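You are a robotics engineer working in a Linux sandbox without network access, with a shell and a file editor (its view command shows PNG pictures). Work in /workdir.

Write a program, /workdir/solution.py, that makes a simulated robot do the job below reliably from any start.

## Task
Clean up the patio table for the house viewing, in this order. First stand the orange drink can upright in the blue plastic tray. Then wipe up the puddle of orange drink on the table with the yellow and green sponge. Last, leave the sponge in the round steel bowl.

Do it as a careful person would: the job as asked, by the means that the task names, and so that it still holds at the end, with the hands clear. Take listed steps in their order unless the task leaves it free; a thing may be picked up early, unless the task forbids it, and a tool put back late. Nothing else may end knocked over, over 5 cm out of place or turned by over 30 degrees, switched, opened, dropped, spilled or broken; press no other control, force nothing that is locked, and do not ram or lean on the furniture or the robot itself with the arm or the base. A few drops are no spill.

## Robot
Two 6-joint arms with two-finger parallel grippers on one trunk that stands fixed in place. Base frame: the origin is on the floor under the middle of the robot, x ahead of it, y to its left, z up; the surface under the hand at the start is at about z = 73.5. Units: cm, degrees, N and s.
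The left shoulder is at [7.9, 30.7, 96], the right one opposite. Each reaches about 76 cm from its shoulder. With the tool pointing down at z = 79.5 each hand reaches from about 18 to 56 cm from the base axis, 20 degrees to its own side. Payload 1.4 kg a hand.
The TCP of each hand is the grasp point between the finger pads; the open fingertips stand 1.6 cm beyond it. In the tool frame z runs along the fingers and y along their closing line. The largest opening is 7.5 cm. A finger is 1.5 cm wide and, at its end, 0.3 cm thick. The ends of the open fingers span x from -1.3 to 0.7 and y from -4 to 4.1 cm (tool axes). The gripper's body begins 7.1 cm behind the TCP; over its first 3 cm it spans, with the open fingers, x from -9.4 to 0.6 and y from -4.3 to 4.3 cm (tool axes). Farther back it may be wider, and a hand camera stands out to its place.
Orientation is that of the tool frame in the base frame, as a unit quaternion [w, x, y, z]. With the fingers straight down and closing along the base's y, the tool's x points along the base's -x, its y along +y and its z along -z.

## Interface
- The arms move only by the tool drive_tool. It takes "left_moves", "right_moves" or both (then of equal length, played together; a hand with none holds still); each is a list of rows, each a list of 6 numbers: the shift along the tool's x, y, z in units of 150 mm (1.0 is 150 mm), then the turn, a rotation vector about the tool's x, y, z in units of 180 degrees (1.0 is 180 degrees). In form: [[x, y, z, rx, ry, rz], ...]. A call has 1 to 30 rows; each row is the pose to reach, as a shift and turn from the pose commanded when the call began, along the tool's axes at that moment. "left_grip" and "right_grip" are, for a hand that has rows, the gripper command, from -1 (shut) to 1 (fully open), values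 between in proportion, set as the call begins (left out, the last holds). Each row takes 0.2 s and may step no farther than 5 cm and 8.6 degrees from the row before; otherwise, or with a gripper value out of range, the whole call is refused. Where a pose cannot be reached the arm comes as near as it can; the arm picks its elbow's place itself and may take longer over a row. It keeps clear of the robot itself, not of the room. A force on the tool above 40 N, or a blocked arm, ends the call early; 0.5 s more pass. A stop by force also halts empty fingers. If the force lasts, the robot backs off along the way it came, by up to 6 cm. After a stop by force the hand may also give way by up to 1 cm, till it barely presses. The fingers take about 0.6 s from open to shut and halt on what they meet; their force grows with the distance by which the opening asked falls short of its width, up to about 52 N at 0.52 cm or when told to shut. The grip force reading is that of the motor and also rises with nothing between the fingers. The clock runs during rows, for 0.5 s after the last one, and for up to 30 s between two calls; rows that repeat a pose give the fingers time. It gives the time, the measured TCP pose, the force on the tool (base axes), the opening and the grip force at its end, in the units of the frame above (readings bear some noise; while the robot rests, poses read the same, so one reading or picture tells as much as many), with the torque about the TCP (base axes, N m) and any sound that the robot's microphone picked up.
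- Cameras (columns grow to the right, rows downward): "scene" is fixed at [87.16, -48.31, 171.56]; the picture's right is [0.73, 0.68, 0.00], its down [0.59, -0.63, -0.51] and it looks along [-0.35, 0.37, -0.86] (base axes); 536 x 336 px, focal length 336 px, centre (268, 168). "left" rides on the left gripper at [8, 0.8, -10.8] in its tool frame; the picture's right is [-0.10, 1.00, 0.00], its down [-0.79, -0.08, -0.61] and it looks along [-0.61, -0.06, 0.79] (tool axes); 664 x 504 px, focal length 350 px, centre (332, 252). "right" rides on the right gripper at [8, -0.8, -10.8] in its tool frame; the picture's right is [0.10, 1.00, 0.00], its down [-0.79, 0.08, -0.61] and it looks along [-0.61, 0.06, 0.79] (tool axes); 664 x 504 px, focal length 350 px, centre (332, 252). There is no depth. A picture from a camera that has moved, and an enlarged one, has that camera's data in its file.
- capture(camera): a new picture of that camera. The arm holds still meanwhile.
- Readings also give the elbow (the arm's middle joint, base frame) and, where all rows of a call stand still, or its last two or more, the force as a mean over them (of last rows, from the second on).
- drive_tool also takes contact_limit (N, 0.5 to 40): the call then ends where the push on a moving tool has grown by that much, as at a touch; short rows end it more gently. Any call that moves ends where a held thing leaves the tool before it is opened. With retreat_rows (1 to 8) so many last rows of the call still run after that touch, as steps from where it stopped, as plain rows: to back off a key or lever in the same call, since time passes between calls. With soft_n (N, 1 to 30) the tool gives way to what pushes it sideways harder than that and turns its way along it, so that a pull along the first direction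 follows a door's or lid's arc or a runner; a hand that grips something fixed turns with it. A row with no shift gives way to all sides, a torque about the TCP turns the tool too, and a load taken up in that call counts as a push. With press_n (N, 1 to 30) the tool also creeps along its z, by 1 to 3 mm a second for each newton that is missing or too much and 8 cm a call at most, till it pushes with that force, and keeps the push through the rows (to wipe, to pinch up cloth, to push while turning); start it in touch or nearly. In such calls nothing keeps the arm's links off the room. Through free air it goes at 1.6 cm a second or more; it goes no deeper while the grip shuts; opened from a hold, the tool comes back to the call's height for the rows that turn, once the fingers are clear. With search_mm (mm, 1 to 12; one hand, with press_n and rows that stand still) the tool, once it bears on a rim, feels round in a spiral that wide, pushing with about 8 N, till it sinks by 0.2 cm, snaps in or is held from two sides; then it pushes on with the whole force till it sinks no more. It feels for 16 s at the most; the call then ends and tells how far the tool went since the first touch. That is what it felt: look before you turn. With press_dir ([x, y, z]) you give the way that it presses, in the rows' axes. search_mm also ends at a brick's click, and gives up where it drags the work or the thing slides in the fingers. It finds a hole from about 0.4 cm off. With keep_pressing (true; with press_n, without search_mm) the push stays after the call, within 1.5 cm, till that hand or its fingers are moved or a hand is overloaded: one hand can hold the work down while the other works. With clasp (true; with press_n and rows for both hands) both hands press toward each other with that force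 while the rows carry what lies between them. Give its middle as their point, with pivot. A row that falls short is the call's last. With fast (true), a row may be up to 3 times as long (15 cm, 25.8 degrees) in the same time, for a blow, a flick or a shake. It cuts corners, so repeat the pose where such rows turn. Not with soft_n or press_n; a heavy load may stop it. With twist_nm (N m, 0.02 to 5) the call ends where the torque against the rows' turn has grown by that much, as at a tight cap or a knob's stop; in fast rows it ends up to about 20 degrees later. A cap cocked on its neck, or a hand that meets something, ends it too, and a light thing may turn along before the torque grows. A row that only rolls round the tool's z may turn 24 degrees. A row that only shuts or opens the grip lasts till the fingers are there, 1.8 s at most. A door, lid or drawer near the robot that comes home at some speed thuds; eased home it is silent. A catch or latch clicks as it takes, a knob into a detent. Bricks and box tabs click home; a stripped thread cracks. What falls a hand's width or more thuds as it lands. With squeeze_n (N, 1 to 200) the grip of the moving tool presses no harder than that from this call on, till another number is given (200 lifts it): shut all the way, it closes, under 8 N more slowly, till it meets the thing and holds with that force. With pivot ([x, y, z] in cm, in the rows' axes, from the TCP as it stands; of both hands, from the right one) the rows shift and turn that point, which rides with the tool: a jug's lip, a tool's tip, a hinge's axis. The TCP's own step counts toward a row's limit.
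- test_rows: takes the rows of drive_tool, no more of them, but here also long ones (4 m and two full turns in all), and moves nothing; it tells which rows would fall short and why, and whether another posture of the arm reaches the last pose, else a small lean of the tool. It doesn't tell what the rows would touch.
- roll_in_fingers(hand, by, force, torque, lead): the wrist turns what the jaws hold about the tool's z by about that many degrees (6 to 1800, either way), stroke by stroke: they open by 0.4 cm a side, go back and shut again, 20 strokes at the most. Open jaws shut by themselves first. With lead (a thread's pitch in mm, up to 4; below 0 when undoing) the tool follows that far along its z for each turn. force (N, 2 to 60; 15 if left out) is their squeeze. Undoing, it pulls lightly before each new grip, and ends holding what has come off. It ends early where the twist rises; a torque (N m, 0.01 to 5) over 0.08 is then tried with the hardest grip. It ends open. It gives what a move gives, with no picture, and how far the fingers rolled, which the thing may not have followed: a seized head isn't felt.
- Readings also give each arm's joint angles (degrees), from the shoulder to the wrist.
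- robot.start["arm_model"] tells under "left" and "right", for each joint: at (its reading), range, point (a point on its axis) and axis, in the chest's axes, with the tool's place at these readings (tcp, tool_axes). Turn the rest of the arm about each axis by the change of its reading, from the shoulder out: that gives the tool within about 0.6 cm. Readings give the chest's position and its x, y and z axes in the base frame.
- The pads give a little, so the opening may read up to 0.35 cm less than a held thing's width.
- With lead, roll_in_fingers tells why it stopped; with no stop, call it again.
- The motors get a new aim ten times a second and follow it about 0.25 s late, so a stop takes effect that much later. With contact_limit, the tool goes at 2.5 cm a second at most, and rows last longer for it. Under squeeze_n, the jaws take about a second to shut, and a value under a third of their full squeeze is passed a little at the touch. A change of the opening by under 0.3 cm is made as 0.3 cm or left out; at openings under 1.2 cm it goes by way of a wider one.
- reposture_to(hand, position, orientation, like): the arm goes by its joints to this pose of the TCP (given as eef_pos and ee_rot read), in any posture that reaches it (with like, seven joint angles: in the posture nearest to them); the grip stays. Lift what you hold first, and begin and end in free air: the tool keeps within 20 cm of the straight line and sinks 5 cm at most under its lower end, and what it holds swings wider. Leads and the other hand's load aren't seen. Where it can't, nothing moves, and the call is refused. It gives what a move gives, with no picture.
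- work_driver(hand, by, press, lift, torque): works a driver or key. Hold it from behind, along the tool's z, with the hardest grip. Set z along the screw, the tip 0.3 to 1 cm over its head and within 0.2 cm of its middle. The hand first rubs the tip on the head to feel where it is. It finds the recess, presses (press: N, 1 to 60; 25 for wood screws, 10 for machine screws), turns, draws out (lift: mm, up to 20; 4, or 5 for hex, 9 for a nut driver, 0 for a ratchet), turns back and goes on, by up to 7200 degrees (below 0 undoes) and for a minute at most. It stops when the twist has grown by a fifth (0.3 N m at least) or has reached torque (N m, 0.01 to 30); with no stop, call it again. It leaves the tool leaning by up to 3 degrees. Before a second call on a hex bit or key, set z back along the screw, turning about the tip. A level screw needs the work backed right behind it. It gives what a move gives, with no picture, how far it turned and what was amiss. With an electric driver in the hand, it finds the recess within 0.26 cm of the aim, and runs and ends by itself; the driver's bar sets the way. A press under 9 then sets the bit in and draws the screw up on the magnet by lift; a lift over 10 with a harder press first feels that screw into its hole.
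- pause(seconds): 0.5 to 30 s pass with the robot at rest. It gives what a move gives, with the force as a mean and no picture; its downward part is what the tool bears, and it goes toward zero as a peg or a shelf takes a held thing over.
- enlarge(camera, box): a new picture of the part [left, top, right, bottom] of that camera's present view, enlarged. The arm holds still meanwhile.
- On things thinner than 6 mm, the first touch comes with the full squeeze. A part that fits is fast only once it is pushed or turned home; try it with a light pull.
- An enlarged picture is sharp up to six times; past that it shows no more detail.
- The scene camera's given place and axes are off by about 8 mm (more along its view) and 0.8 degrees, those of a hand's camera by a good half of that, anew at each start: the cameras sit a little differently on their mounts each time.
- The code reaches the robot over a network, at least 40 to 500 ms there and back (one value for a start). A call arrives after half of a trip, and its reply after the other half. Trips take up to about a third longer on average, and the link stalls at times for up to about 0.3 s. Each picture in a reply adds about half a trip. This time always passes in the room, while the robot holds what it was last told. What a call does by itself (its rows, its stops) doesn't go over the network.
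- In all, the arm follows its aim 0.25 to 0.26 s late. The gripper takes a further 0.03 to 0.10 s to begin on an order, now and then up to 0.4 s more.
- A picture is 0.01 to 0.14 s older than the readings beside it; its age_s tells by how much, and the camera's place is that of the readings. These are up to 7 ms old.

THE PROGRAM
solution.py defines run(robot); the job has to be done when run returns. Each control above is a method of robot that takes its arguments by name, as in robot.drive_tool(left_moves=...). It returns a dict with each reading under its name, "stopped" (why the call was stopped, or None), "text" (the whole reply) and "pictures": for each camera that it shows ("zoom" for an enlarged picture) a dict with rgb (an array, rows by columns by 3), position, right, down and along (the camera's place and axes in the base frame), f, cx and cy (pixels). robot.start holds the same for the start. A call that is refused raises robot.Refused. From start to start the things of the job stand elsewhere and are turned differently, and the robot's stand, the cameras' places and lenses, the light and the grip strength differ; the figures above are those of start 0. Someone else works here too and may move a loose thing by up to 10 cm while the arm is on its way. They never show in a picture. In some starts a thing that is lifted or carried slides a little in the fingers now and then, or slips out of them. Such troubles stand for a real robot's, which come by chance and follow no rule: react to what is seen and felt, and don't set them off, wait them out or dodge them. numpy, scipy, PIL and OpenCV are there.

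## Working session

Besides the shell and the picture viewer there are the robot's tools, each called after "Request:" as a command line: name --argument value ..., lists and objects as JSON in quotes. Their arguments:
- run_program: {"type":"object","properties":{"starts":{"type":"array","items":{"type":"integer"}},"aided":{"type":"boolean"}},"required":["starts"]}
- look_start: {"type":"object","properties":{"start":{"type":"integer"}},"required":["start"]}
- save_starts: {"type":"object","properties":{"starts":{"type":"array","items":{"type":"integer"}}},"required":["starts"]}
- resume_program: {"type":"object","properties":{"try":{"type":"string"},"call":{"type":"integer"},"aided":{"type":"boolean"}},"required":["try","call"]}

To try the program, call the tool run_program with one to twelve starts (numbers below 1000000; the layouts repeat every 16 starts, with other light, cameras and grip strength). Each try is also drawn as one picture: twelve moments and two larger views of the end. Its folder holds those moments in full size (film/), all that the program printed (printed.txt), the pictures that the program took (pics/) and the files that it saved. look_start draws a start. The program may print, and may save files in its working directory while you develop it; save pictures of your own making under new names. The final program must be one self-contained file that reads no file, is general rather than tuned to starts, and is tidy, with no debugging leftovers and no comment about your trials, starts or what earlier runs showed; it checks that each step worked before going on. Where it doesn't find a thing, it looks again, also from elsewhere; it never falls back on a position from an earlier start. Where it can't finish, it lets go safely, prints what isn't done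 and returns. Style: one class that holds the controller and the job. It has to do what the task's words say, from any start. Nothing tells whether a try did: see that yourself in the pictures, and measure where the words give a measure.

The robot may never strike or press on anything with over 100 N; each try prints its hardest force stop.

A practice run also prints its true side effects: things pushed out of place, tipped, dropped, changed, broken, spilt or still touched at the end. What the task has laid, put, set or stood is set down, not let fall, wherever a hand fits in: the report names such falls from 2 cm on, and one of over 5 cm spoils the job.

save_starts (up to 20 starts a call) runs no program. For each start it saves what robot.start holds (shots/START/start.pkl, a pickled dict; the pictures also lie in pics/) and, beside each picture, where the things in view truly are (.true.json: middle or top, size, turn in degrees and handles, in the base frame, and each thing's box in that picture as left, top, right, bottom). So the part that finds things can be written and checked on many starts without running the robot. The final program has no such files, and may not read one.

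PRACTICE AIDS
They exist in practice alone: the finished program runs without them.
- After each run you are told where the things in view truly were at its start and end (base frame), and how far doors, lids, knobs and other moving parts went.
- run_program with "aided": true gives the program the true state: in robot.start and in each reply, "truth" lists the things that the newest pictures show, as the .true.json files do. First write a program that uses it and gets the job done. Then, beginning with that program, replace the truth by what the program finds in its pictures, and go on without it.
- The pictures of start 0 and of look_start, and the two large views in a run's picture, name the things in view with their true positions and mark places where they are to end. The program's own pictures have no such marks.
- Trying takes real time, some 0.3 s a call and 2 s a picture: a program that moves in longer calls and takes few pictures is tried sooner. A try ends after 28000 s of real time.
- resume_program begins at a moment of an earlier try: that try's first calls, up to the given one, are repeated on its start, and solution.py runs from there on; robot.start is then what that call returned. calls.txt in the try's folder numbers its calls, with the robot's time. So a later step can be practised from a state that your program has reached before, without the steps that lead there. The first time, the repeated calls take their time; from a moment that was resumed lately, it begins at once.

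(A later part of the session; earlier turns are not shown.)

View /tmp/mright.png

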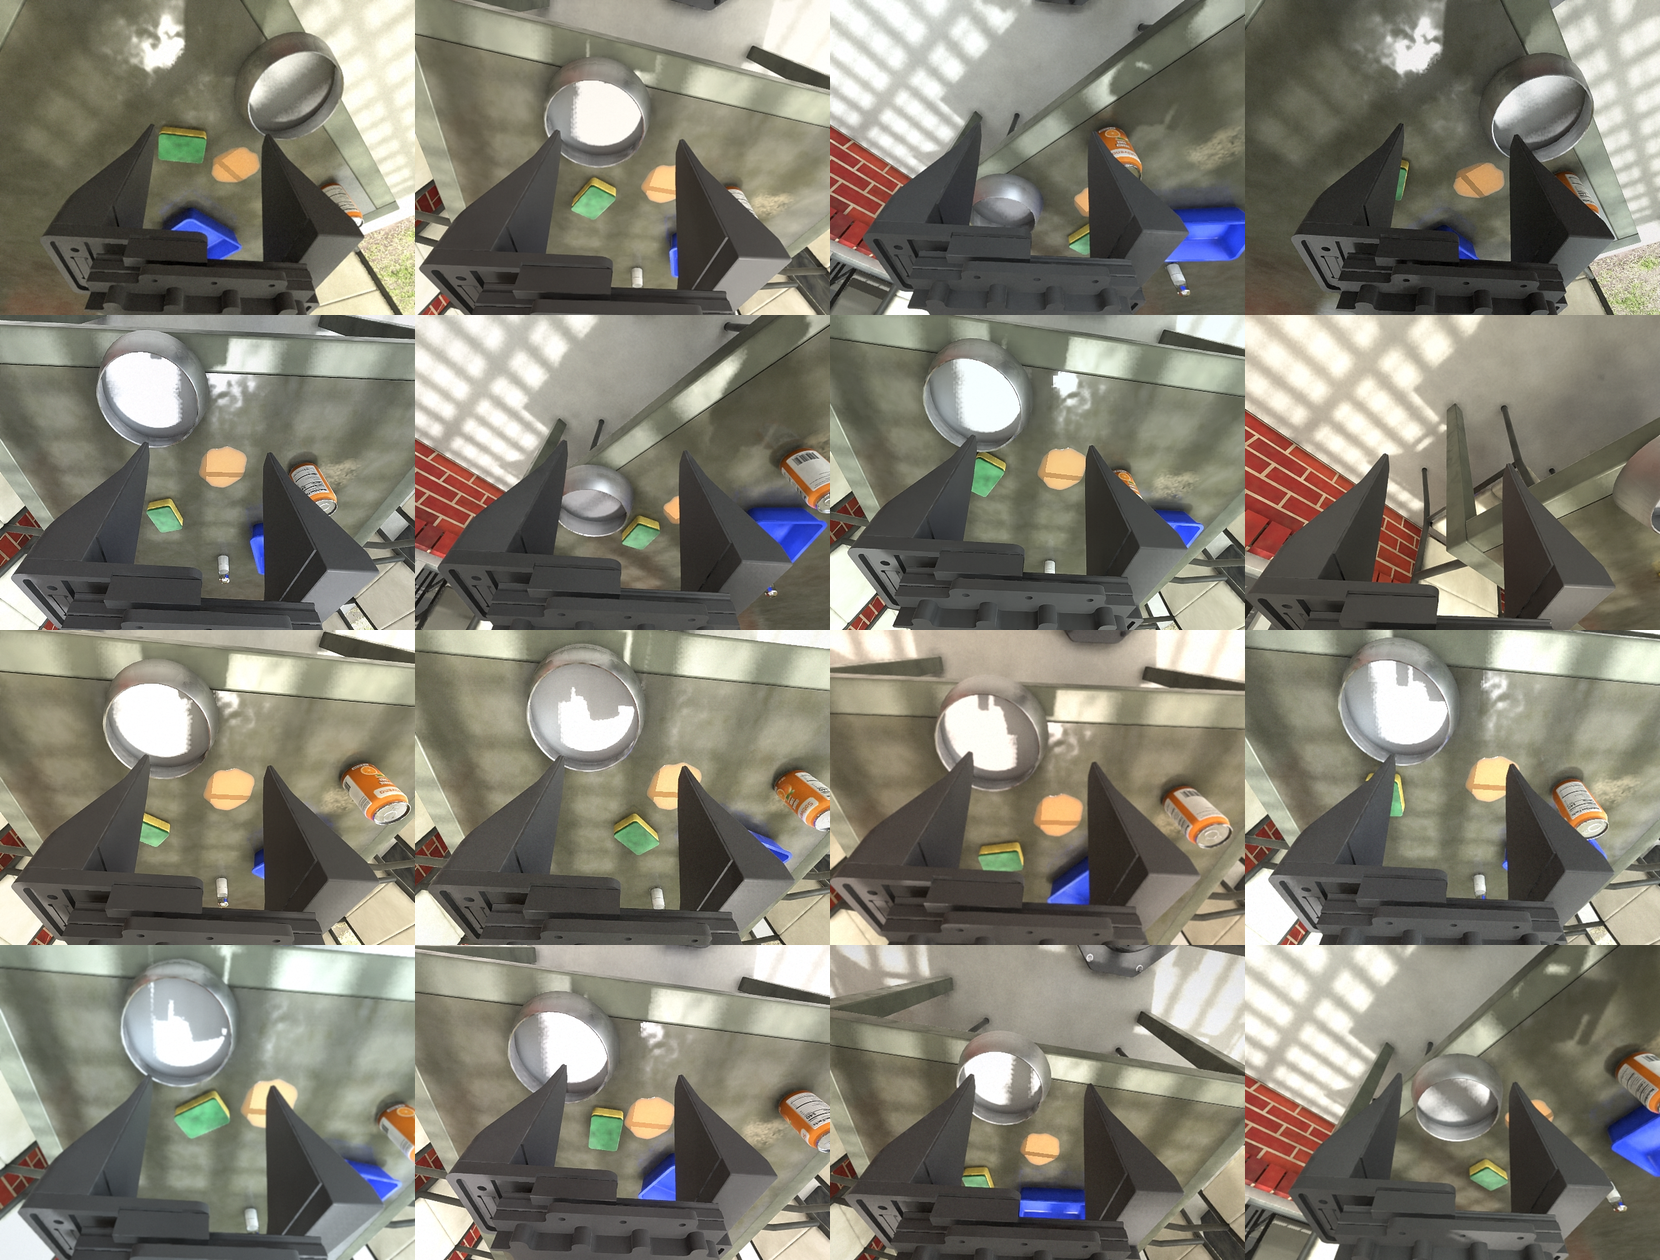

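```bash
mkdir -p /workdir/dev; cd /workdir/dev; cat > kin0.py <<'E'
import pickle, json, numpy as np
from scipy.spatial.transform import Rotation as Rot
np.set_printoptions(precision=2, suppress=True, linewidth=160)
def load(s): return pickle.load(open(f'/workdir/shots/{s}/start.pkl','rb'))
def fk(m,q,chest=np.array([0,0,96.])):
    R=np.eye(3);t=np.zeros(3);pts=[]
    for i in range(7):
        a=np.array(m['axis'][i]);p=np.array(m['point'][i])
        pts.append(R@p+t+chest)
        if np.linalg.norm(a)<.5: continue
        Ri=Rot.from_rotvec(a/np.linalg.norm(a)*np.radians(q[i]-m['at'][i])).as_matrix()
        t=t+R@(p-Ri@p);R=R@Ri
    return R@np.array(m['tcp'])+t+chest,R@np.array(m['tool_axes']).T,np.array(pts)
if __name__=='__main__':
    for s in [0,7]:
      d=load(s)
      for h in ['left','right']:
        m=d['arm_model'][h]
        for q in ([0,0,0,90,90,90,0],[0,90,0,2,0,90,0],[0,0,0,90,90,100,0],[0,0,0,90,90,90,10],[10,0,0,90,90,90,0]):
            p,R,pts=fk(m,q)
            print(s,h,q,p,R.T.ravel())
            if q[1]==90 or q==[0,0,0,90,90,90,0]: print(pts.ravel())
    for s in range(16):
        d=load(s)
        for h in ['left','right']:
            w,x,y,z=d[h+'_ee_rot'];R=Rot.from_quat([x,y,z,w]).as_matrix();p=np.array(d[h+'_eef_pos'])
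            c=d['pictures'][h]
            print(s,h,R.T@(c['position']-p),R.T@c['right'],R.T@c['along'], d[h+'_joint angles'])
E
python3 kin0.py
```

```text
0 left [0, 0, 0, 90, 90, 90, 0] [ 28.1   30.   104.37] [-1. -0.  0. -0.  1. -0. -0. -0. -1.]
[  6.    30.    91.91   8.    30.    96.     8.    30.    96.     8.    30.   122.4   32.5   30.   128.4   36.45  30.   121.    32.5   30.01 117.47]
0 left [0, 90, 0, 2, 0, 90, 0] [82.96 30.   95.9 ] [-0.03 -0.   -1.   -0.    1.   -0.    1.   -0.   -0.04]
[  6.    30.    91.91   8.    30.    96.     8.    30.    96.    34.4   30.    96.    59.1   30.   101.13  66.63  30.   104.82  70.02  30.01 100.75]
0 left [0, 0, 0, 90, 90, 100, 0] [ 28.1   32.89 104.62] [-1.   -0.    0.   -0.    0.98  0.17 -0.    0.17 -0.98]
0 left [0, 0, 0, 90, 90, 90, 10] [ 28.17  29.24 104.37] [-0.98 -0.17  0.   -0.17  0.98 -0.   -0.   -0.   -1.  ]
0 left [10, 0, 0, 90, 90, 90, 0] [ 27.77  26.16 104.37] [-0.98  0.17  0.    0.17  0.98 -0.   -0.   -0.   -1.  ]
0 right [0, 0, 0, 90, 90, 90, 0] [ 28.1  -30.   104.37] [-1.  0.  0.  0.  1. -0. -0. -0. -1.]
[  6.   -30.    91.91   8.   -30.    96.     8.   -30.    96.     8.   -29.99 122.4   32.5  -30.   128.4   36.45 -30.   121.    32.5  -30.   117.47]
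0 right [0, 90, 0, 2, 0, 90, 0] [ 82.96 -30.    95.91] [-0.03  0.   -1.    0.    1.    0.    1.   -0.   -0.03]
[  6.   -30.    91.91   8.   -30.    96.     8.   -30.    96.    34.4  -29.99  96.    59.1  -30.   101.15  66.63 -30.   104.84  70.02 -30.   100.77]
0 right [0, 0, 0, 90, 90, 100, 0] [ 28.1  -32.89 104.62] [-1.    0.    0.    0.    0.98 -0.17 -0.   -0.17 -0.98]
0 right [0, 0, 0, 90, 90, 90, 10] [ 28.17 -29.24 104.37] [-0.98  0.17  0.    0.17  0.98 -0.   -0.   -0.   -1.  ]
0 right [10, 0, 0, 90, 90, 90, 0] [ 27.77 -26.16 104.37] [-0.98 -0.17  0.   -0.17  0.98 -0.    0.   -0.   -1.  ]
7 left [0, 0, 0, 90, 90, 90, 0] [ 28.1   30.   104.37] [-1. -0. -0. -0.  1.  0. -0.  0. -1.]
[  6.    30.    91.91   8.    30.    96.     8.    30.    96.     8.    30.   122.4   32.5   30.   128.4   36.44  30.   121.    32.5   30.   117.47]
7 left [0, 90, 0, 2, 0, 90, 0] [82.96 30.   95.91] [-0.03 -0.   -1.   -0.    1.   -0.    1.    0.   -0.03]
[  6.    30.    91.91   8.    30.    96.     8.    30.    96.    34.4   30.    96.01  59.09  30.   101.15  66.63  30.   104.84  70.02  30.01 100.77]
7 left [0, 0, 0, 90, 90, 100, 0] [ 28.09  32.89 104.62] [-1.   -0.   -0.   -0.    0.98  0.17 -0.    0.17 -0.98]
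7 left [0, 0, 0, 90, 90, 90, 10] [ 28.16  29.24 104.37] [-0.98 -0.17 -0.   -0.17  0.98  0.   -0.    0.   -1.  ]
7 left [10, 0, 0, 90, 90, 90, 0] [ 27.76  26.16 104.37] [-0.98  0.17 -0.    0.17  0.98  0.   -0.    0.   -1.  ]
7 right [0, 0, 0, 90, 90, 90, 0] [ 28.1  -30.   104.37] [-1.  0. -0.  0.  1. -0. -0. -0. -1.]
[  6.   -30.    91.91   8.   -30.    96.     8.   -30.    96.     8.   -29.99 122.39  32.5  -30.   128.4   36.45 -30.   121.    32.5  -30.   117.47]
7 right [0, 90, 0, 2, 0, 90, 0] [ 82.95 -30.    95.91] [-0.03  0.   -1.    0.    1.    0.    1.    0.   -0.03]
[  6.   -30.    91.91   8.   -30.    96.     8.   -30.    96.    34.39 -29.99  96.    59.09 -30.   101.15  66.63 -30.   104.84  70.02 -30.   100.76]
7 right [0, 0, 0, 90, 90, 100, 0] [ 28.1  -32.89 104.63] [-1.    0.   -0.    0.    0.98 -0.17  0.   -0.17 -0.98]
7 right [0, 0, 0, 90, 90, 90, 10] [ 28.17 -29.24 104.37] [-0.98  0.17 -0.    0.17  0.98 -0.   -0.   -0.   -1.  ]
7 right [10, 0, 0, 90, 90, 90, 0] [ 27.77 -26.16 104.37] [-0.98 -0.17 -0.   -0.17  0.98 -0.    0.   -0.   -1.  ]
0 left [  8.11   0.86 -10.87] [-0.1  1.  -0. ] [-0.61 -0.06  0.79] [-20.5, 6.2, 0.0, 96.0, 77.7, 90.8, -20.4]
0 right [  7.87  -0.88 -10.72] [ 0.1  1.  -0. ] [-0.61  0.06  0.79] [7.4, 2.1, 0.0, 93.3, 84.6, 89.5, 7.4]
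1 left [  7.96   0.68 -10.84] [-0.1  1.  -0. ] [-0.61 -0.06  0.79] [-26.1, 5.5, 0.0, 96.6, 77.7, 90.5, -25.7]
1 right [  7.98  -0.67 -10.74] [0.1 1.  0. ] [-0.61  0.06  0.79] [12.0, 7.4, 0.0, 94.0, 78.2, 89.8, 12.3]
2 left [  7.88   0.81 -10.83] [-0.1  1.   0. ] [-0.61 -0.06  0.79] [12.9, 8.8, 0.0, 92.5, 78.6, 89.7, 13.0]
2 right [  8.11  -0.71 -10.71] [0.1 1.  0. ] [-0.61  0.06  0.79] [46.6, 22.3, 0.0, 75.0, 82.2, 89.4, 46.5]
3 left [  8.09   0.74 -10.86] [-0.1  1.  -0. ] [-0.61 -0.06  0.79] [-18.0, 6.4, 0.0, 95.3, 78.0, 90.5, -17.5]
3 right [  7.85  -0.81 -10.73] [0.1 1.  0. ] [-0.61  0.06  0.79] [7.3, 1.5, 0.0, 100.4, 77.7, 89.7, 7.4]
4 left [  7.9    0.72 -10.87] [-0.1  1.  -0. ] [-0.61 -0.06  0.79] [-23.3, 5.7, 0.0, 96.2, 78.5, 90.6, -23.3]
4 right [  8.05  -0.67 -10.71] [0.1 1.  0. ] [-0.61  0.06  0.79] [24.1, 4.4, 0.0, 90.2, 85.5, 89.6, 24.1]
5 left [  7.92   0.71 -10.86] [-0.1  1.   0. ] [-0.61 -0.06  0.79] [8.3, 12.3, 0.0, 88.2, 79.1, 89.5, 8.3]
5 right [  8.02  -0.66 -10.73] [ 0.1  1.  -0. ] [-0.61  0.06  0.79] [45.1, 19.0, 0.0, 79.7, 81.0, 89.4, 44.9]
6 left [  7.85   0.76 -10.88] [-0.1  1.   0. ] [-0.61 -0.06  0.79] [-25.6, 5.3, 0.0, 96.6, 77.8, 90.8, -25.3]
6 right [  8.13  -0.69 -10.69] [0.1 1.  0. ] [-0.61  0.06  0.79] [26.9, 8.9, 0.0, 86.3, 84.6, 89.5, 26.9]
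7 left [  8.16   0.8  -10.86] [-0.1  1.   0. ] [-0.61 -0.06  0.79] [-3.3, -10.8, 0.0, 112.0, 78.9, 90.3, -3.9]
7 right [  7.85  -0.86 -10.71] [0.1  0.99 0.  ] [-0.61  0.06  0.79] [-0.2, 26.8, 0.0, 93.3, 59.8, 90.3, -0.3]
8 left [  8.05   0.68 -10.88] [-0.1  1.  -0. ] [-0.61 -0.06  0.79] [-24.5, 5.8, 0.0, 96.5, 77.3, 90.6, -24.4]
8 right [  7.88  -0.74 -10.71] [ 0.1  1.  -0. ] [-0.61  0.06  0.79] [15.8, 13.0, 0.0, 87.6, 79.6, 89.7, 15.9]
9 left [  8.11   0.89 -10.87] [-0.1  1.  -0. ] [-0.61 -0.06  0.79] [-28.7, 5.7, 0.0, 89.4, 84.5, 90.6, -28.5]
9 right [  7.85  -0.93 -10.74] [0.1 1.  0. ] [-0.61  0.06  0.79] [14.9, 11.5, 0.0, 89.2, 78.9, 89.5, 14.9]
10 left [  7.99   0.94 -10.89] [-0.1  1.   0. ] [-0.61 -0.06  0.79] [-19.5, 6.4, 0.0, 95.8, 77.6, 90.7, -19.4]
10 right [  8.07  -0.93 -10.66] [0.1 1.  0. ] [-0.61  0.06  0.79] [11.2, 6.4, 0.0, 95.1, 77.8, 89.5, 11.1]
11 left [  7.92   0.68 -10.88] [-0.1  1.  -0. ] [-0.61 -0.06  0.79] [-20.4, 6.4, 0.0, 95.7, 77.6, 90.6, -20.2]
11 right [  7.98  -0.69 -10.71] [ 0.1  1.  -0. ] [-0.61  0.06  0.79] [12.4, 8.2, 0.0, 93.3, 78.6, 89.6, 12.5]
12 left [  7.86   0.77 -10.86] [-0.1  1.  -0. ] [-0.61 -0.06  0.79] [-28.7, 5.6, 0.0, 90.1, 84.0, 90.5, -28.6]
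12 right [  8.07  -0.74 -10.72] [ 0.1  1.  -0. ] [-0.61  0.06  0.79] [15.9, 12.9, 0.0, 87.4, 79.1, 89.5, 15.9]
13 left [  8.02   0.91 -10.87] [-0.1  1.  -0. ] [-0.61 -0.06  0.79] [-24.1, 5.9, 0.0, 96.3, 77.6, 90.7, -23.9]
13 right [  7.97  -0.91 -10.76] [ 0.1  1.  -0. ] [-0.61  0.06  0.79] [15.1, 11.9, 0.0, 88.8, 79.0, 89.6, 15.2]
14 left [  8.05   0.69 -10.84] [-0.1  1.   0. ] [-0.61 -0.06  0.79] [-17.1, 6.6, 0.0, 95.9, 78.0, 90.5, -17.1]
14 right [  7.9   -0.75 -10.73] [0.1 1.  0. ] [-0.61  0.06  0.79] [3.1, -3.0, 0.0, 98.7, 83.8, 89.7, 3.2]
15 left [  7.88   0.79 -10.86] [-0.1  1.  -0. ] [-0.61 -0.06  0.79] [6.5, 1.7, 0.0, 91.1, 87.5, 89.7, 6.6]
15 right [  8.09  -0.75 -10.72] [ 0.1  1.  -0. ] [-0.61  0.06  0.79] [50.2, 29.9, 0.0, 64.2, 86.0, 90.4, 49.9]
```

```bash
cd /workdir/dev; cat > err0.py <<'E'
from kin0 import *
from scipy.optimize import least_squares
def proj(c,P,e):
    R=np.array([c['right'],c['down'],c['along']]).T
    R=Rot.from_rotvec(np.radians(e[:3])).as_matrix()@R
    X=(P-c['position']-e[3:])@R
    return np.c_[c['cx']+c['f']*X[:,0]/X[:,2],c['cy']+c['f']*X[:,1]/X[:,2]]
for s in [0,4,8,10,13]:
    d=load(s)
    for cam in ['scene','right']:
        c=d['pictures'][cam]
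        for t in json.load(open(f'/workdir/shots/{s}/pics/000_{cam}.true.json'))['things']:
            if t['name']=='sponge':
                C=np.array(t['corners']);P=np.r_[np.c_[C[:,:2],[73.5]*4],np.c_[C[:,:2],[76.7]*4]]
            elif t['name']=='drink can':
                a=np.linspace(0,6.28,40);P=np.concatenate([np.c_[t['centre'][0]+3.3*np.cos(a),t['centre'][1]+3.3*np.sin(a),a*0+z] for z in (73.5,85)])
            elif t['name']=='dog bowl':
                a=np.linspace(0,6.28,40);P=np.concatenate([np.c_[t['centre'][0]+r*np.cos(a),t['centre'][1]+r*np.sin(a),a*0+z] for z,r in ((73.5,9.5),(79,7.5))])
            else: continue
            u=proj(c,P,np.zeros(6))
            print(s,cam,t['name'],t['box'],np.r_[u.min(0),u.max(0)]-t['box'])
E
python3 err0.py; python3 -c "
from PIL import Image
a=Image.open('/workdir/shots/8/pics/000_right.png').resize((1328,1008),Image.LANCZOS); a.save('/tmp/a.png')"
```

```text
0 scene drink can [321, 136, 346, 169] [-1.66  1.61 -0.48  4.67]
0 scene sponge [201, 193, 237, 228] [-3.11  2.8  -2.73  3.23]
0 scene dog bowl [209, 125, 263, 176] [-2.31  3.02 -1.48  3.02]
0 right drink can [511, 291, 582, 365] [-10.97  11.46  -0.22  26.18]
0 right sponge [253, 203, 330, 261] [-0.67 -1.18 -1.4   3.06]
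0 right dog bowl [374, 51, 551, 225] [4.66 9.53 1.83 7.07]
4 scene drink can [271, 140, 301, 195] [ 5.2  -1.37  5.94  2.  ]
4 scene sponge [202, 279, 267, 335] [ 4.48 -0.61  3.21 -0.65]
4 scene dog bowl [80, 181, 173, 259] [ 6.01  0.92  5.68 -1.73]
4 right drink can [463, 236, 540, 321] [-15.37  13.89 -11.07  24.46]
4 right sponge [234, 294, 293, 348] [-13.11   8.85 -14.84  10.24]
4 right dog bowl [154, 24, 335, 213] [ 6.78 12.15 -2.5   3.53]
8 scene drink can [232, 138, 254, 173] [ 0.48 -2.62  1.22  1.35]
8 scene sponge [374, 192, 406, 227] [ 1.94 -0.88  3.18 -0.96]
8 scene dog bowl [287, 227, 354, 293] [1.47 0.58 2.22 0.61]
8 right drink can [545, 213, 657, 312] [-0.35 11.7  12.03 20.71]
8 right sponge [224, 293, 272, 347] [-26.34   4.41   2.77  11.65]
8 right dog bowl [165, 46, 351, 239] [14.13 15.97  5.61  6.28]
10 scene drink can [293, 132, 322, 183] [ 0.93 -1.55  1.87  2.05]
10 scene sponge [221, 274, 279, 336] [5.39 0.84 4.62 1.98]
10 scene dog bowl [107, 184, 198, 260] [3.49 4.34 2.83 3.81]
10 right drink can [532, 250, 644, 350] [-20.07 -14.58 -22.59  -8.93]
10 right sponge [237, 340, 309, 386] [-10.58 -27.04 -14.5  -28.2 ]
10 right dog bowl [167, 71, 350, 259] [ -3.45 -28.5   -3.87 -25.88]
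13 scene drink can [283, 186, 308, 227] [3.24 1.88 4.7  5.5 ]
13 scene sponge [164, 156, 200, 187] [3.83 3.57 3.52 3.06]
13 scene dog bowl [181, 113, 234, 157] [3.13 3.88 3.28 3.05]
13 right drink can [581, 232, 664, 332] [ -7.14 -19.55  45.78 -10.88]
13 right sponge [277, 260, 333, 330] [ 0.83 -6.24 -4.12 -8.89]
13 right dog bowl [147, 73, 328, 254] [-4.71 -7.1  -5.7  -6.69]
```

View /tmp/a.png

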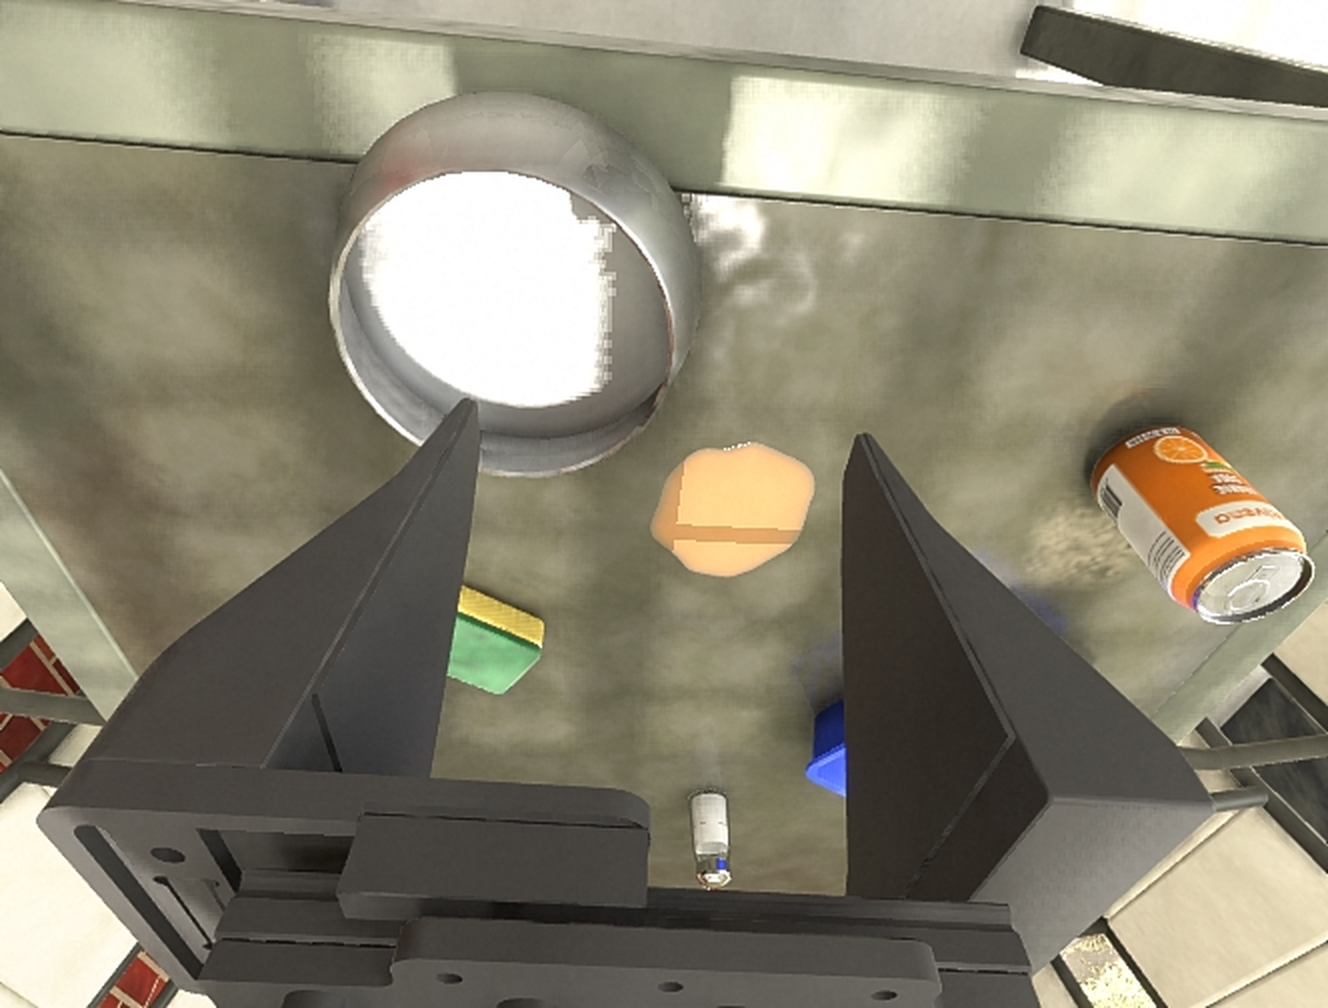

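```bash
cd /workdir; cat > dev/base.py <<'E'
import numpy as np, pickle, math
from scipy.spatial.transform import Rotation as Rot
np.set_printoptions(precision=2, suppress=True, linewidth=200)
def toolR(yaw,pitch,roll=0):
    y,p=np.radians([yaw,pitch])
    z=np.array([np.sin(p)*np.cos(y),np.sin(p)*np.sin(y),-np.cos(p)]);yy=np.array([-np.sin(y),np.cos(y),0])
    return np.array([np.cross(yy,z),yy,z]).T@Rot.from_rotvec([0,0,np.radians(roll)]).as_matrix()
class B:
    def __init__(s,robot):
        s.r=robot;s.last=robot.start;s.log=[('start',robot.start)];s.cmd={h:s.pose(h) for h in('left','right')}
    def pose(s,h):
        w,x,y,z=s.last[h+'_ee_rot'];return np.array(s.last[h+'_eef_pos'],float),Rot.from_quat([x,y,z,w]).as_matrix()
    def call(s,name,tag='',**k):
        o=getattr(s.r,name)(**k);s.log.append((tag or name,o))
        if 'left_eef_pos' in o: s.last=o
        return o
    def go(s,h,p,R,step=3.5,hold=0,tag='',**k):
        p=np.array(p,float)
        while True:
            p0,R0=s.cmd[h];d=R0.T@(p-p0);w=Rot.from_matrix(R0.T@R).as_rotvec()
            n=max(1,math.ceil(max(np.linalg.norm(d)/step,np.degrees(np.linalg.norm(w))/7)))
            m=min(n,30-hold)
            rows=[list(np.r_[d/15,w/np.pi]*(i+1)/n) for i in range(m)];rows+=[rows[-1]]*hold
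            o=s.call('drive_tool',tag,**{h+'_moves':rows},**k)
            s.cmd[h]=(p0+(p-p0)*m/n,R0@Rot.from_rotvec(w*m/n).as_matrix())
            if m==n or o['stopped']:break
        pm,Rm=s.pose(h)
        print(tag,h,'t',o['t'],'tgt',p,'err',pm-p,'rot',np.degrees(Rot.from_matrix(Rm@R.T).as_rotvec()),'F',o[h+'_ft_force'],'q',o[h+'_joint angles'],'g',o[h+'_grip_width'],o[h+'_grasp_force'],o['stopped'],list(o.get('pictures',{})))
        return o
    def save(s): pickle.dump(s.log,open('log.pkl','wb'))
E
cat dev/base.py > solution.py; cat >> solution.py <<'E'
def run(robot):
    import os; print(os.getcwd()); print([a for a in dir(robot) if a[0]!='_'])
    b=B(robot)
    try:
        h='right'
        o=b.go(h,[30,-25,110],toolR(0,0));print(o['text']);print(o.keys())
        o=b.call('capture',camera=h);print(o['text']);print(o.keys());print(o.get('truth'))
        for p,y,t in [([40,-20,108],10,0),([45,-15,100],20,0),([55,-15,105],15,20),([60,-25,105],5,30),([65,-25,95],5,45),([74,-26,92],4,60),([55,-5,95],27,45),([48,-29,90],0,15),([35,-20,112],15,-10)]:
            b.go(h,p,toolR(y,t)); b.go(h,p,toolR(y,t),tag='again')
            b.call('capture',camera=h)
        o=b.call('enlarge',camera='scene',box=[180,100,380,320]);print(o['text'],{k:(v.shape if k=='rgb' else v) for k,v in o['pictures']['zoom'].items()})
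        o=b.call('test_rows',right_moves=[[-3,0,0,0,0,0]]);print(o)
    finally: b.save()
E
```

```text
(no output)
```

Request:
run_program --starts '[0]' --aided true

```text
start 0: the program ran to its end; ended at 27 s after 31 calls; force stops 0; side effects: sponge was laid on the spill, not wiped over it; picture: runs/002_start0/film.png
truly, at the start (base frame, cm): drink can middle [62.2, 8.8, 79.3], turned 50.0 degrees; blue plastic tray middle [80.5, -25.0, 76.2], turned -132.0 degrees; sponge middle [47.9, -29.6, 75.1]; dog bowl middle [35.6, -10.4, 76.2], turned -129.0 degrees
truly, at the end (base frame, cm): drink can middle [62.2, 8.8, 79.3], turned 50.0 degrees; blue plastic tray middle [80.5, -25.0, 76.2], turned -132.0 degrees; sponge middle [47.9, -29.6, 75.1]; dog bowl middle [35.6, -10.4, 76.2], turned -129.0 degrees
truly, parts that move: drink can ring pull turns from 0 (shut) to 100 (open) degrees: -0 at the start, -0 to -0 on the way, -0 at the end
55] F [-11.2, 0.2, 1.9] q [0.3, 51.1, 0.0, 76.6, -8.0, 88.9, -0.4] g 7.5 0.0 None []
again right t 15.8 tgt [ 74. -26.  92.] err [-3.69 -3.42 -5.37] rot [ 0.14 -0.41 -2.61] F [-6.3, 0.3, 1.8] q [0.3, 51.1, 0.0, 76.6, -8.0, 88.9, -0.4] g 7.5 0.1 None []
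 right t 18.5 tgt [55. -5. 95.] err [-2.16 -2.91 -6.29] rot [ 0.72 -0.35 -2.25] F [1.5, 0.1, -0.8] q [25.2, 28.9, 0.0, 99.4, 6.2, 89.9, 0.6] g 7.5 0.0 None []
again right t 19.3 tgt [55. -5. 95.] err [-2.25 -2.85 -6.28] rot [ 0.72 -0.29 -1.97] F [5.0, 2.1, -0.7] q [25.3, 28.8, 0.0, 99.5, 6.2, 89.9, 0.6] g 7.5 0.0 None []
 right t 21.9 tgt [ 48. -29.  90.] err [-3.47 -2.3  -6.08] rot [ 0.8  -0.76 -2.55] F [-6.0, 0.6, 0.1] q [-2.2, 26.4, 0.0, 104.2, 33.5, 89.4, 0.6] g 7.5 0.0 None []
again right t 22.7 tgt [ 48. -29.  90.] err [-3.47 -2.33 -6.08] rot [ 0.7  -0.87 -2.68] F [-4.7, 0.2, -0.4] q [-2.3, 26.4, 0.0, 104.2, 33.5, 89.4, 0.6] g 7.5 0.1 None []
 right t 25.0 tgt [ 35. -20. 112.] err [ -0.49  -4.36 -11.64] rot [ 1.26 -5.15 -5.71] F [0.0, 0.1, -2.0] q [10.8, 18.5, 0.0, 78.7, 87.6, 89.7, 1.5] g 7.5 0.0 None []
again right t 25.9 tgt [ 35. -20. 112.] err [ -0.49  -4.36 -11.63] rot [ 1.26 -5.15 -5.71] F [0.0, -0.5, -1.8] q [10.8, 18.5, 0.0, 78.7, 87.6, 89.7, 1.5] g 7.5 0.0 None []
1.53 times; it has an f, cx and cy of its own {'position': array([ 87.16, -48.31, 171.56]), 'right': array([0.73, 0.68, 0.  ]), 'down': array([ 0.59, -0.63, -0.51]), 'along': array([-0.35,  0.37, -0.86]), 'f': 512.3, 'cx': 249.7, 'cy': 103.9, 'age_s': 0.081, 'rgb': (336, 536, 3)}
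{'stopped': None, 'text': 'right hand would fall short: row 1 (row 1: joint 4 at its end (1 is at the shoulder); short by 44.0 cm and 0.0 degrees; no clear posture reaches the last pose from here)', 'right hand would fall short': 'row 1 (row 1: joint 4 at its end (1 is at the shoulder); short by 44.0 cm and 0.0 degrees; no clear posture reaches the last pose from here)', 'truth': [{'name': 'drink can', 'centre': [62.2, 8.8, 79.3], 'size': [6.6, 6.6, 11.5], 'yaw': 50.0, 'tilt': 0, 'foot_top_z': [73.5, 85.0]}, {'name': 'blue plastic tray', 'centre': [80.5, -25.0, 76.2], 'size': [21.0, 15.0, 5.5], 'yaw': -132.0, 'tilt': 0, 'foot_top_z': [73.5, 79.0]}, {'name': 'sponge', 'centre': [47.9, -29.6, 75.1], 'corners': [[44.4, -33.8, 73.8], [50.4, -34.4, 73.8], [51.3, -25.5, 75.2], [45.3, -24.9, 73.8]], 'top_z': 76.7}, {'name': 'dog bowl', 'centre': [35.6, -10.4, 76.2], 'size': [19.0, 19.0, 5.5], 'yaw': -129.0, 'tilt': 0, 'foot_top_z': [73.5, 79.0]}], 'pictures': {}}
```

```bash
cd /workdir/runs/002_start0; ls . pics film; cut -c1-330 printed.txt | head -60; head -5 calls.txt | cut -c1-200
```

```text
.:
calls.txt
film
film.png
log.pkl
pics
printed.txt
solution.py

film:
00_0s.png
01_0s.png
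02_5s.png
03_5s.png
04_10s.png
05_10s.png
06_16s.png
07_16s.png
08_22s.png
09_22s.png
10_27s.png
11_27s.png

pics:
000_left.json
000_left.png
000_right.json
000_right.png
000_scene.json
000_scene.png
002_right.json
002_right.png
005_right.json
005_right.png
009_right.json
009_right.png
012_right.json
012_right.png
016_right.json
016_right.png
019_right.json
019_right.png
023_right.json
023_right.png
026_right.json
026_right.png
030_right.json
030_right.png
033_right.json
033_right.png
034_zoom.json
034_zoom.png
/workdir/runs/002_start0
['Refused', 'start']
 right t 0.8 tgt [ 30. -25. 110.] err [-0.65 -1.21 -6.6 ] rot [ 0.46 -0.11  0.  ] F [-3.6, -1.3, -2.8] q [7.5, 2.7, 0.0, 89.4, 87.7, 89.5, 7.4] g 7.5 0.0 None []
t: 0.8
left_eef_pos: [29.75, 40.77, 98.93]
left_ee_rot: [-0.001, -0.002, 1.0, 0.007]
left_ft_force: [0.4, 0.3, -1.2]
left_wrist_torque: [-0.02, 0.04, -0.03]
left_grip_width: 7.5
left_grasp_force: 0.1
left_joint angles: [-20.5, 6.2, 0.0, 96.0, 77.7, 90.8, -20.4]
left_elbow: [10.49, 31.7, 122.19]
right_eef_pos: [29.35, -26.21, 103.4]
right_ee_rot: [0.001, 0.0, 1.0, 0.004]
right_ft_force: [-3.6, -1.3, -2.8]
right_wrist_torque: [-0.01, -0.05, 0.03]
right_grip_width: 7.5
right_grasp_force: 0.0
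right_joint angles: [7.5, 2.7, 0.0, 89.4, 87.7, 89.5, 7.4]
right_elbow: [9.19, -29.6, 122.4]
right hand out of reach, approached as far as the arm can: row 1 (row 1: joint 4 at its end (1 is at the shoulder); short by 1.2 cm and 0.0 degrees)
right joints allow a turn about the tool's z of: [90.0, -110.0]
chest position: [-0.02, -0.01, 96.01]
chest axes: [[1.0, 0.0, 0.0], [0.0, 1.0, 0.0], [0.0, 0.0, 1.0]]
dict_keys(['stopped', 'text', 't', 'left_eef_pos', 'left_ee_rot', 'left_ft_force', 'left_wrist_torque', 'left_grip_width', 'left_grasp_force', 'left_joint angles', 'left_elbow', 'right_eef_pos', 'right_ee_rot', 'right_ft_force', 'right_wrist_torque', 'right_grip_width', 'right_grasp_force', 'right_joint angles', 'right_elbow', '
taken
dict_keys(['stopped', 'text', 'taken', 'truth', 'pictures'])
[{'name': 'drink can', 'centre': [62.2, 8.8, 79.3], 'size': [6.6, 6.6, 11.5], 'yaw': 50.0, 'tilt': 0, 'foot_top_z': [73.5, 85.0]}, {'name': 'blue plastic tray', 'centre': [80.5, -25.0, 76.2], 'size': [21.0, 15.0, 5.5], 'yaw': -132.0, 'tilt': 0, 'foot_top_z': [73.5, 79.0]}, {'name': 'sponge', 'centre': [47.9, -29.6, 75.1], 'corne
 right t 2.5 tgt [ 40. -20. 108.] err [-3.24 -2.39 -6.07] rot [ 0.61 -0.41 -2.89] F [-8.3, -1.8, -4.4] q [12.8, 20.2, 0.0, 71.6, 87.6, 89.5, 5.7] g 7.5 0.1 None []
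again right t 3.4 tgt [ 40. -20. 108.] err [-3.19 -2.35 -6.07] rot [ 0.73 -0.51 -2.78] F [-3.6, -2.6, -2.3] q [12.9, 20.3, 0.0, 71.4, 87.6, 89.5, 5.7] g 7.5 0.0 None []
 right t 5.1 tgt [ 45. -15. 100.] err [-3.04 -2.66 -5.93] rot [ 0.47 -0.03 -3.09] F [-8.1, -4.0, -2.4] q [18.6, 34.9, 0.0, 67.8, 77.1, 89.6, 1.6] g 7.5 0.0 None []
again right t 5.9 tgt [ 45. -15. 100.] err [-2.97 -2.62 -5.92] rot [ 0.49 -0.15 -2.98] F [-4.8, -2.9, -0.6] q [18.6, 35.0, 0.0, 67.6, 77.1, 89.6, 1.6] g 7.5 0.1 None []
 right t 7.6 tgt [ 55. -15. 105.] err [-3.09 -2.73 -5.74] rot [ 0.71 -0.42 -2.18] F [-12.0, -2.7, -5.0] q [14.8, 39.9, 0.0, 47.6, 71.8, 90.2, 2.0] g 7.5 0.0 None []
again right t 8.4 tgt [ 55. -15. 105.] err [-3.08 -2.74 -5.72] rot [ 0.62 -0.55 -2.2 ] F [-5.9, -1.3, -3.0] q [14.8, 39.9, 0.0, 47.6, 71.8, 90.2, 2.1] g 7.5 0.1 None []
 right t 10.1 tgt [ 60. -25. 105.] err [-3.2  -3.09 -6.38] rot [ 0.45  0.22 -2.74] F [0.4, 1.7, -0.4] q [2.0, 37.0, 0.0, 56.3, 56.8, 89.5, 0.0] g 7.5 0.1 None []
again right t 10.9 tgt [ 60. -25. 105.] err [-3.21 -3.12 -6.36] rot [ 0.35  0.11 -2.77] F [5.4, 1.0, 1.9] q [2.0, 36.9, 0.0, 56.4, 56.8, 89.6, 0.0] g 7.5 0.0 None []
 right t 12.7 tgt [ 65. -25.  95.] err [-3.04 -3.15 -5.01] rot [ 0.45 -1.65 -2.61] F [4.0, 0.8, 1.6] q [1.7, 35.9, 0.0, 85.6, 11.7, 89.3, -0.2] g 7.5 0.1 None []
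again right t 13.5 tgt [ 65. -25.  95.] err [-3.12 -3.16 -5.18] rot [ 0.34 -1.5  -2.66] F [-0.2, -0.4, 1.4] q [1.7, 36.0, 0.0, 85.8, 11.7, 89.3, -0.2] g 7.5 0.0 None []
 right t 15.0 tgt [ 74. -26.  92.] err [-3.69 -3.42 -5.39] rot [ 0.23 -0.25 -2.55] F [-11.2, 0.2, 1.9] q [0.3, 51.1, 0.0, 76.6, -8.0, 88.9, -0.4] g 7.5 0.0 None []
again right t 15.8 tgt [ 74. -26.  92.] err [-3.69 -3.42 -5.37] rot [ 0.14 -0.41 -2.61] F [-6.3, 0.3, 1.8] q [0.3, 51.1, 0.0, 76.6, -8.0, 88.9, -0.4] g 7.5 0.1 None []
 right t 18.5 tgt [55. -5. 95.] err [-2.16 -2.91 -6.29] rot [ 0.72 -0.35 -2.25] F [1.5, 0.1, -0.8] q [25.2, 28.9, 0.0, 99.4, 6.2, 89.9, 0.6] g 7.5 0.0 None []
again right t 19.3 tgt [55. -5. 95.] err [-2.25 -2.85 -6.28] rot [ 0.72 -0.29 -1.97] F [5.0, 2.1, -0.7] q [25.3, 28.8, 0.0, 99.5, 6.2, 89.9, 0.6] g 7.5 0.0 None []
 right t 21.9 tgt [ 48. -29.  90.] err [-3.47 -2.3  -6.08] rot [ 0.8  -0.76 -2.55] F [-6.0, 0.6, 0.1] q [-2.2, 26.4, 0.0, 104.2, 33.5, 89.4, 0.6] g 7.5 0.0 None []
again right t 22.7 tgt [ 48. -29.  90.] err [-3.47 -2.33 -6.08] rot [ 0.7  -0.87 -2.68] F [-4.7, 0.2, -0.4] q [-2.3, 26.4, 0.0, 104.2, 33.5, 89.4, 0.6] g 7.5 0.1 None []
 right t 25.0 tgt [ 35. -20. 112.] err [ -0.49  -4.36 -11.64] rot [ 1.26 -5.15 -5.71] F [0.0, 0.1, -2.0] q [10.8, 18.5, 0.0, 78.7, 87.6, 89.7, 1.5] g 7.5 0.0 None []
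again right t 25.9 tgt [ 35. -20. 112.] err [ -0.49  -4.36 -11.63] rot [ 1.26 -5.15 -5.71] F [0.0, -0.5, -1.8] q [10.8, 18.5, 0.0, 78.7, 87.6, 89.7, 1.5] g 7.5 0.0 None []
1.53 times; it has an f, cx and cy of its own {'position': array([ 87.16, -48.31, 171.56]), 'right': array([0.73, 0.68, 0.  ]), 'down': array([ 0.59, -0.63, -0.51]), 'along': array([-0.35,  0.37, -0.86]), 'f': 512.3, 'cx': 249.7, 'cy': 103.9, 'age_s': 0.081, 'rgb': (336, 536, 3)}
{'stopped': None, 'text': 'right hand would fall short: row 1 (row 1: joint 4 at its end (1 is at the shoulder); short by 44.0 cm and 0.0 degrees; no clear posture reaches the last pose from here)', 'right hand would fall short': 'row 1 (row 1: joint 4 at its end (1 is at the shoulder); short by 44.0 cm and 0.0 degrees; no clear
1 0.8 s drive_tool
2 1.0 s capture
3 2.5 s drive_tool
4 3.4 s drive_tool
5 3.5 s capture
```

```bash
cd /workdir; cat > dev/base.py <<'E'
import numpy as np, pickle, math
from scipy.spatial.transform import Rotation as Rot
np.set_printoptions(precision=2, suppress=True, linewidth=200)
def toolR(yaw,pitch,roll=0):
    y,p=np.radians([yaw,pitch])
    z=np.array([np.sin(p)*np.cos(y),np.sin(p)*np.sin(y),-np.cos(p)]);yy=np.array([-np.sin(y),np.cos(y),0])
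    return np.array([np.cross(yy,z),yy,z]).T@Rot.from_rotvec([0,0,np.radians(roll)]).as_matrix()
BASE={'left':np.array([6,30,96.]),'right':np.array([6,-30,96.])}
def ik(h,p,R):
    x,z=R[:,0],R[:,2]
    W=p-4.4*x-16.63*z-BASE[h]
    az=math.atan2(W[1],W[0]);e=np.array([math.cos(az),math.sin(az),0]);n=np.array([-e[1],e[0],0])
    q6=math.degrees(math.asin(np.clip(z@n,-1,1)));th=math.atan2(z@e,-z[2])
    r=W@e-7.4*math.sin(th)-2;hh=W[2]+7.4*math.cos(th);D=math.hypot(r,hh)
    a,b=26.4,math.hypot(24.5,6)
    if D>=a+b or D<5:return None
    bend=math.degrees(math.acos((D*D-a*a-b*b)/(2*a*b)))
    q2=90-math.degrees(math.atan2(hh,r)+math.acos((a*a+D*D-b*b)/(2*a*D)))
    q4=bend+math.degrees(math.atan2(6,24.5));q5=180-math.degrees(th)-q2-q4
    x0=-math.cos(th)*e-np.array([0,0,math.sin(th)])
    q7=math.degrees(math.atan2(np.cross(x0,x)@z,x0@x))
    return np.array([math.degrees(az),q2,q4,q5,q6,q7,D])
def ok(h,p,R):
    q=ik(h,p,R)
    return q is not None and abs(q[3])<87 and abs(q[4])<85 and abs(q[5])<115 and q[6]<51.4
def azim(h,p): return math.degrees(math.atan2(p[1]-BASE[h][1],p[0]-BASE[h][0]))
class B:
    def __init__(s,robot):
        s.r=robot;s.last=robot.start;s.log=[('start',robot.start)];s.truth={}
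        s.upd(robot.start)
    def upd(s,o):
        for t in o.get('truth',[]): s.truth[t['name']]=t
    def pose(s,h):
        w,x,y,z=s.last[h+'_ee_rot'];return np.array(s.last[h+'_eef_pos'],float),Rot.from_quat([x,y,z,w]).as_matrix()
    def call(s,name,tag='',**k):
        o=getattr(s.r,name)(**k);s.log.append((tag or name,o));s.upd(o)
        if 'left_eef_pos' in o: s.last=o
        return o
    def cap(s,c,tag=''):
        return s.call('capture',tag,camera=c)
    def show(s,h,tag,p=None,R=None):
        o=s.last;pm,Rm=s.pose(h)
        ex=[l for l in o['text'].split('\n') if not l.startswith(('t:','left_','right_','chest','left joints','right joints'))]
        print(tag,h[0],'t',o['t'],'at',pm,*(('err',pm-p,'rot',np.degrees(Rot.from_matrix(Rm@R.T).as_rotvec()).round(1)) if p is not None else ()),'F',o[h+'_ft_force'],'g',o[h+'_grip_width'],o[h+'_grasp_force'],o['stopped'] or '',*ex)
    def go(s,h,p,R,step=3.5,hold=0,tag='',**k):
        p=np.array(p,float)
        if not ok(h,p,R): print('UNREACHABLE',tag,ik(h,p,R))
        while True:
            p0,R0=s.pose(h);d=R0.T@(p-p0);w=Rot.from_matrix(R0.T@R).as_rotvec()
            n=max(1,math.ceil(max(np.linalg.norm(d)/step,np.degrees(np.linalg.norm(w))/7)))
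            m=min(n,30-hold)
            rows=[list(np.r_[d/15,w/np.pi]*(i+1)/n) for i in range(m)];rows+=[rows[-1]]*hold
            o=s.call('drive_tool',tag,**{h+'_moves':rows},**k)
            if m==n or o['stopped']:break
        s.show(h,tag,p,R)
        return o
    def rel(s,h,ds,tag='',**k):
        p0,R0=s.pose(h)
        o=s.call('drive_tool',tag,**{h+'_moves':[list(np.r_[R0.T@np.array(d,float)/15,0,0,0]) for d in ds]},**k);s.show(h,tag);return o
    def grip(s,h,g,n=1,**k):
        return s.rel(h,[[0,0,0]]*n,'grip',**{h+'_grip':g},**k)
    def save(s): pickle.dump(s.log,open('log.pkl','wb'))
E
cat dev/base.py > solution.py; cat >> solution.py <<'E'
def run(robot):
    b=B(robot)
    try:
        h='right'
        for i,(p,y,t) in enumerate([([30,-15,100],20,0),([42,-22,100],10,0),([45,-15,95],20,0),([55,-25,103],5,15),([62,-25,100],5,30),([68,-25,92],5,45),([74,-26,92],4,62),([55,-5,97],27,35),([55,-2,90],30,55),([48,-29,90],0,15),([47,-29,84],60,0),([40,-20,100],15,0)]):
            b.go(h,p,toolR(y,t)); b.go(h,p,toolR(y,t),tag='again')
            b.cap(h)
        b.grip(h,-1,4);b.cap(h)
        b.grip(h,0,4);b.cap(h)
        b.grip(h,1,4);b.cap(h)
        for box in ([200,110,290,190],[300,125,370,180],[255,230,370,310],[190,175,290,240]):
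            b.call('enlarge',camera='scene',box=box)
    finally: b.save()
E
```

```text
(no output)
```

Request:
run_program --starts '[0]' --aided true

```text
start 0: the program ran to its end; ended at 40 s after 46 calls; force stops 0; side effects: sponge was laid on the spill, not wiped over it; picture: runs/003_start0/film.png
truly, at the start (base frame, cm): drink can middle [62.2, 8.8, 79.3], turned 50.0 degrees; blue plastic tray middle [80.5, -25.0, 76.2], turned -132.0 degrees; sponge middle [47.9, -29.6, 75.1]; dog bowl middle [35.6, -10.4, 76.2], turned -129.0 degrees
truly, at the end (base frame, cm): drink can middle [62.2, 8.8, 79.3], turned 50.0 degrees; blue plastic tray middle [80.5, -25.0, 76.2], turned -132.0 degrees; sponge middle [47.9, -29.6, 75.1]; dog bowl middle [35.6, -10.4, 76.2], turned -129.0 degrees
truly, parts that move: drink can ring pull turns from 0 (shut) to 100 (open) degrees: -0 at the start, -0 to -0 on the way, -0 at the end
d 1.0 degrees)
UNREACHABLE  None
 r t 11.0 at [ 55.03 -21.26  98.22] err [-6.97  3.74 -1.78] rot [-2.6 11.2  5.5] F [-2.3, -0.5, 0.0] g 7.5 0.1  right hand out of reach, approached as far as the arm can: row 4 (row 4: joint 4 at its end (1 is at the shoulder); short by 2.1 cm and 3.0 degrees)
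UNREACHABLE again None
again r t 11.9 at [ 55.46 -21.67  98.2 ] err [-6.54  3.33 -1.8 ] rot [-2.5 10.6  5.2] F [-2.9, -1.1, -0.3] g 7.5 0.0  right hand out of reach, approached as far as the arm can: row 1 (row 1: the arm can't take that pose from this posture; short by 1.9 cm and 3.0 degrees)
 r t 13.8 at [ 68.22 -25.05  92.82] err [ 0.22 -0.05  0.82] rot [-0.2 -0.8  0. ] F [-7.5, 0.1, 0.2] g 7.5 0.0 
again r t 14.6 at [ 68.   -24.99  91.5 ] err [ 0.    0.01 -0.5 ] rot [-0.1  0.3  0.2] F [-4.3, -0.3, -0.5] g 7.5 0.0 
 r t 16.1 at [ 73.98 -26.04  92.33] err [-0.02 -0.04  0.33] rot [ 0.2 -0.2 -0.4] F [-8.8, -0.4, 1.9] g 7.5 0.0 
again r t 17.0 at [ 74.02 -26.02  91.96] err [ 0.02 -0.02 -0.04] rot [ 0.3  0.1 -0.2] F [-0.3, 1.0, 1.3] g 7.5 0.1 
 r t 19.6 at [54.81 -5.16 95.81] err [-0.19 -0.16 -1.19] rot [-0.2  0.7  0.5] F [3.0, 1.1, 0.7] g 7.5 0.0 
again r t 20.5 at [54.88 -5.06 97.04] err [-0.12 -0.06  0.04] rot [-0.   0.1 -0.1] F [-4.0, -3.2, -3.2] g 7.5 0.0 
 r t 22.0 at [55.24 -1.88 89.6 ] err [ 0.24  0.12 -0.4 ] rot [-0.3  0.4 -0.3] F [4.5, 3.2, 1.8] g 7.5 0.0 
again r t 22.8 at [54.99 -1.98 90.14] err [-0.01  0.02  0.14] rot [ 0.2  0.1 -0.1] F [3.7, 2.1, -0.8] g 7.5 0.0 
 r t 25.3 at [ 48.07 -28.93  90.91] err [0.07 0.07 0.91] rot [ 0.6 -1.3  0.2] F [-6.3, -0.1, -0.3] g 7.5 0.0 
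again r t 26.2 at [ 47.98 -29.09  90.16] err [-0.02 -0.09  0.16] rot [-0.1 -0.1  0.1] F [-1.2, -0.2, 1.5] g 7.5 0.0 
 r t 28.8 at [ 47.06 -29.06  83.69] err [ 0.06 -0.06 -0.31] rot [-0.1  0.4 -0.3] F [-1.4, -0.8, 0.6] g 7.5 0.0 
again r t 29.7 at [ 46.99 -29.08  83.61] err [-0.01 -0.08 -0.39] rot [ 0.1  0.3 -0.3] F [4.0, -0.5, 0.4] g 7.5 0.1 
UNREACHABLE  [16.24 29.86 62.16 87.98  0.    1.24 47.09]
 r t 32.0 at [ 39.88 -19.84  99.29] err [-0.12  0.16 -0.71] rot [-0.3  0.7  0.5] F [2.2, 0.5, -0.6] g 7.5 0.2 
UNREACHABLE again [16.24 29.86 62.16 87.98  0.    1.24 47.09]
again r t 32.9 at [ 39.85 -19.97  99.91] err [-0.15  0.03 -0.09] rot [-0.1  0.2  0.1] F [-0.7, 0.2, -2.6] g 7.5 0.0 
grip r t 34.9 at [ 39.88 -19.96 100.05] F [4.0, 1.3, 0.4] g 0.0 38.7 
grip r t 36.8 at [ 39.91 -19.98 100.08] F [3.8, 0.8, 0.3] g 3.81 0.1 
grip r t 38.7 at [ 39.79 -19.94 100.08] F [0.2, 0.4, -1.5] g 7.5 0.1
```

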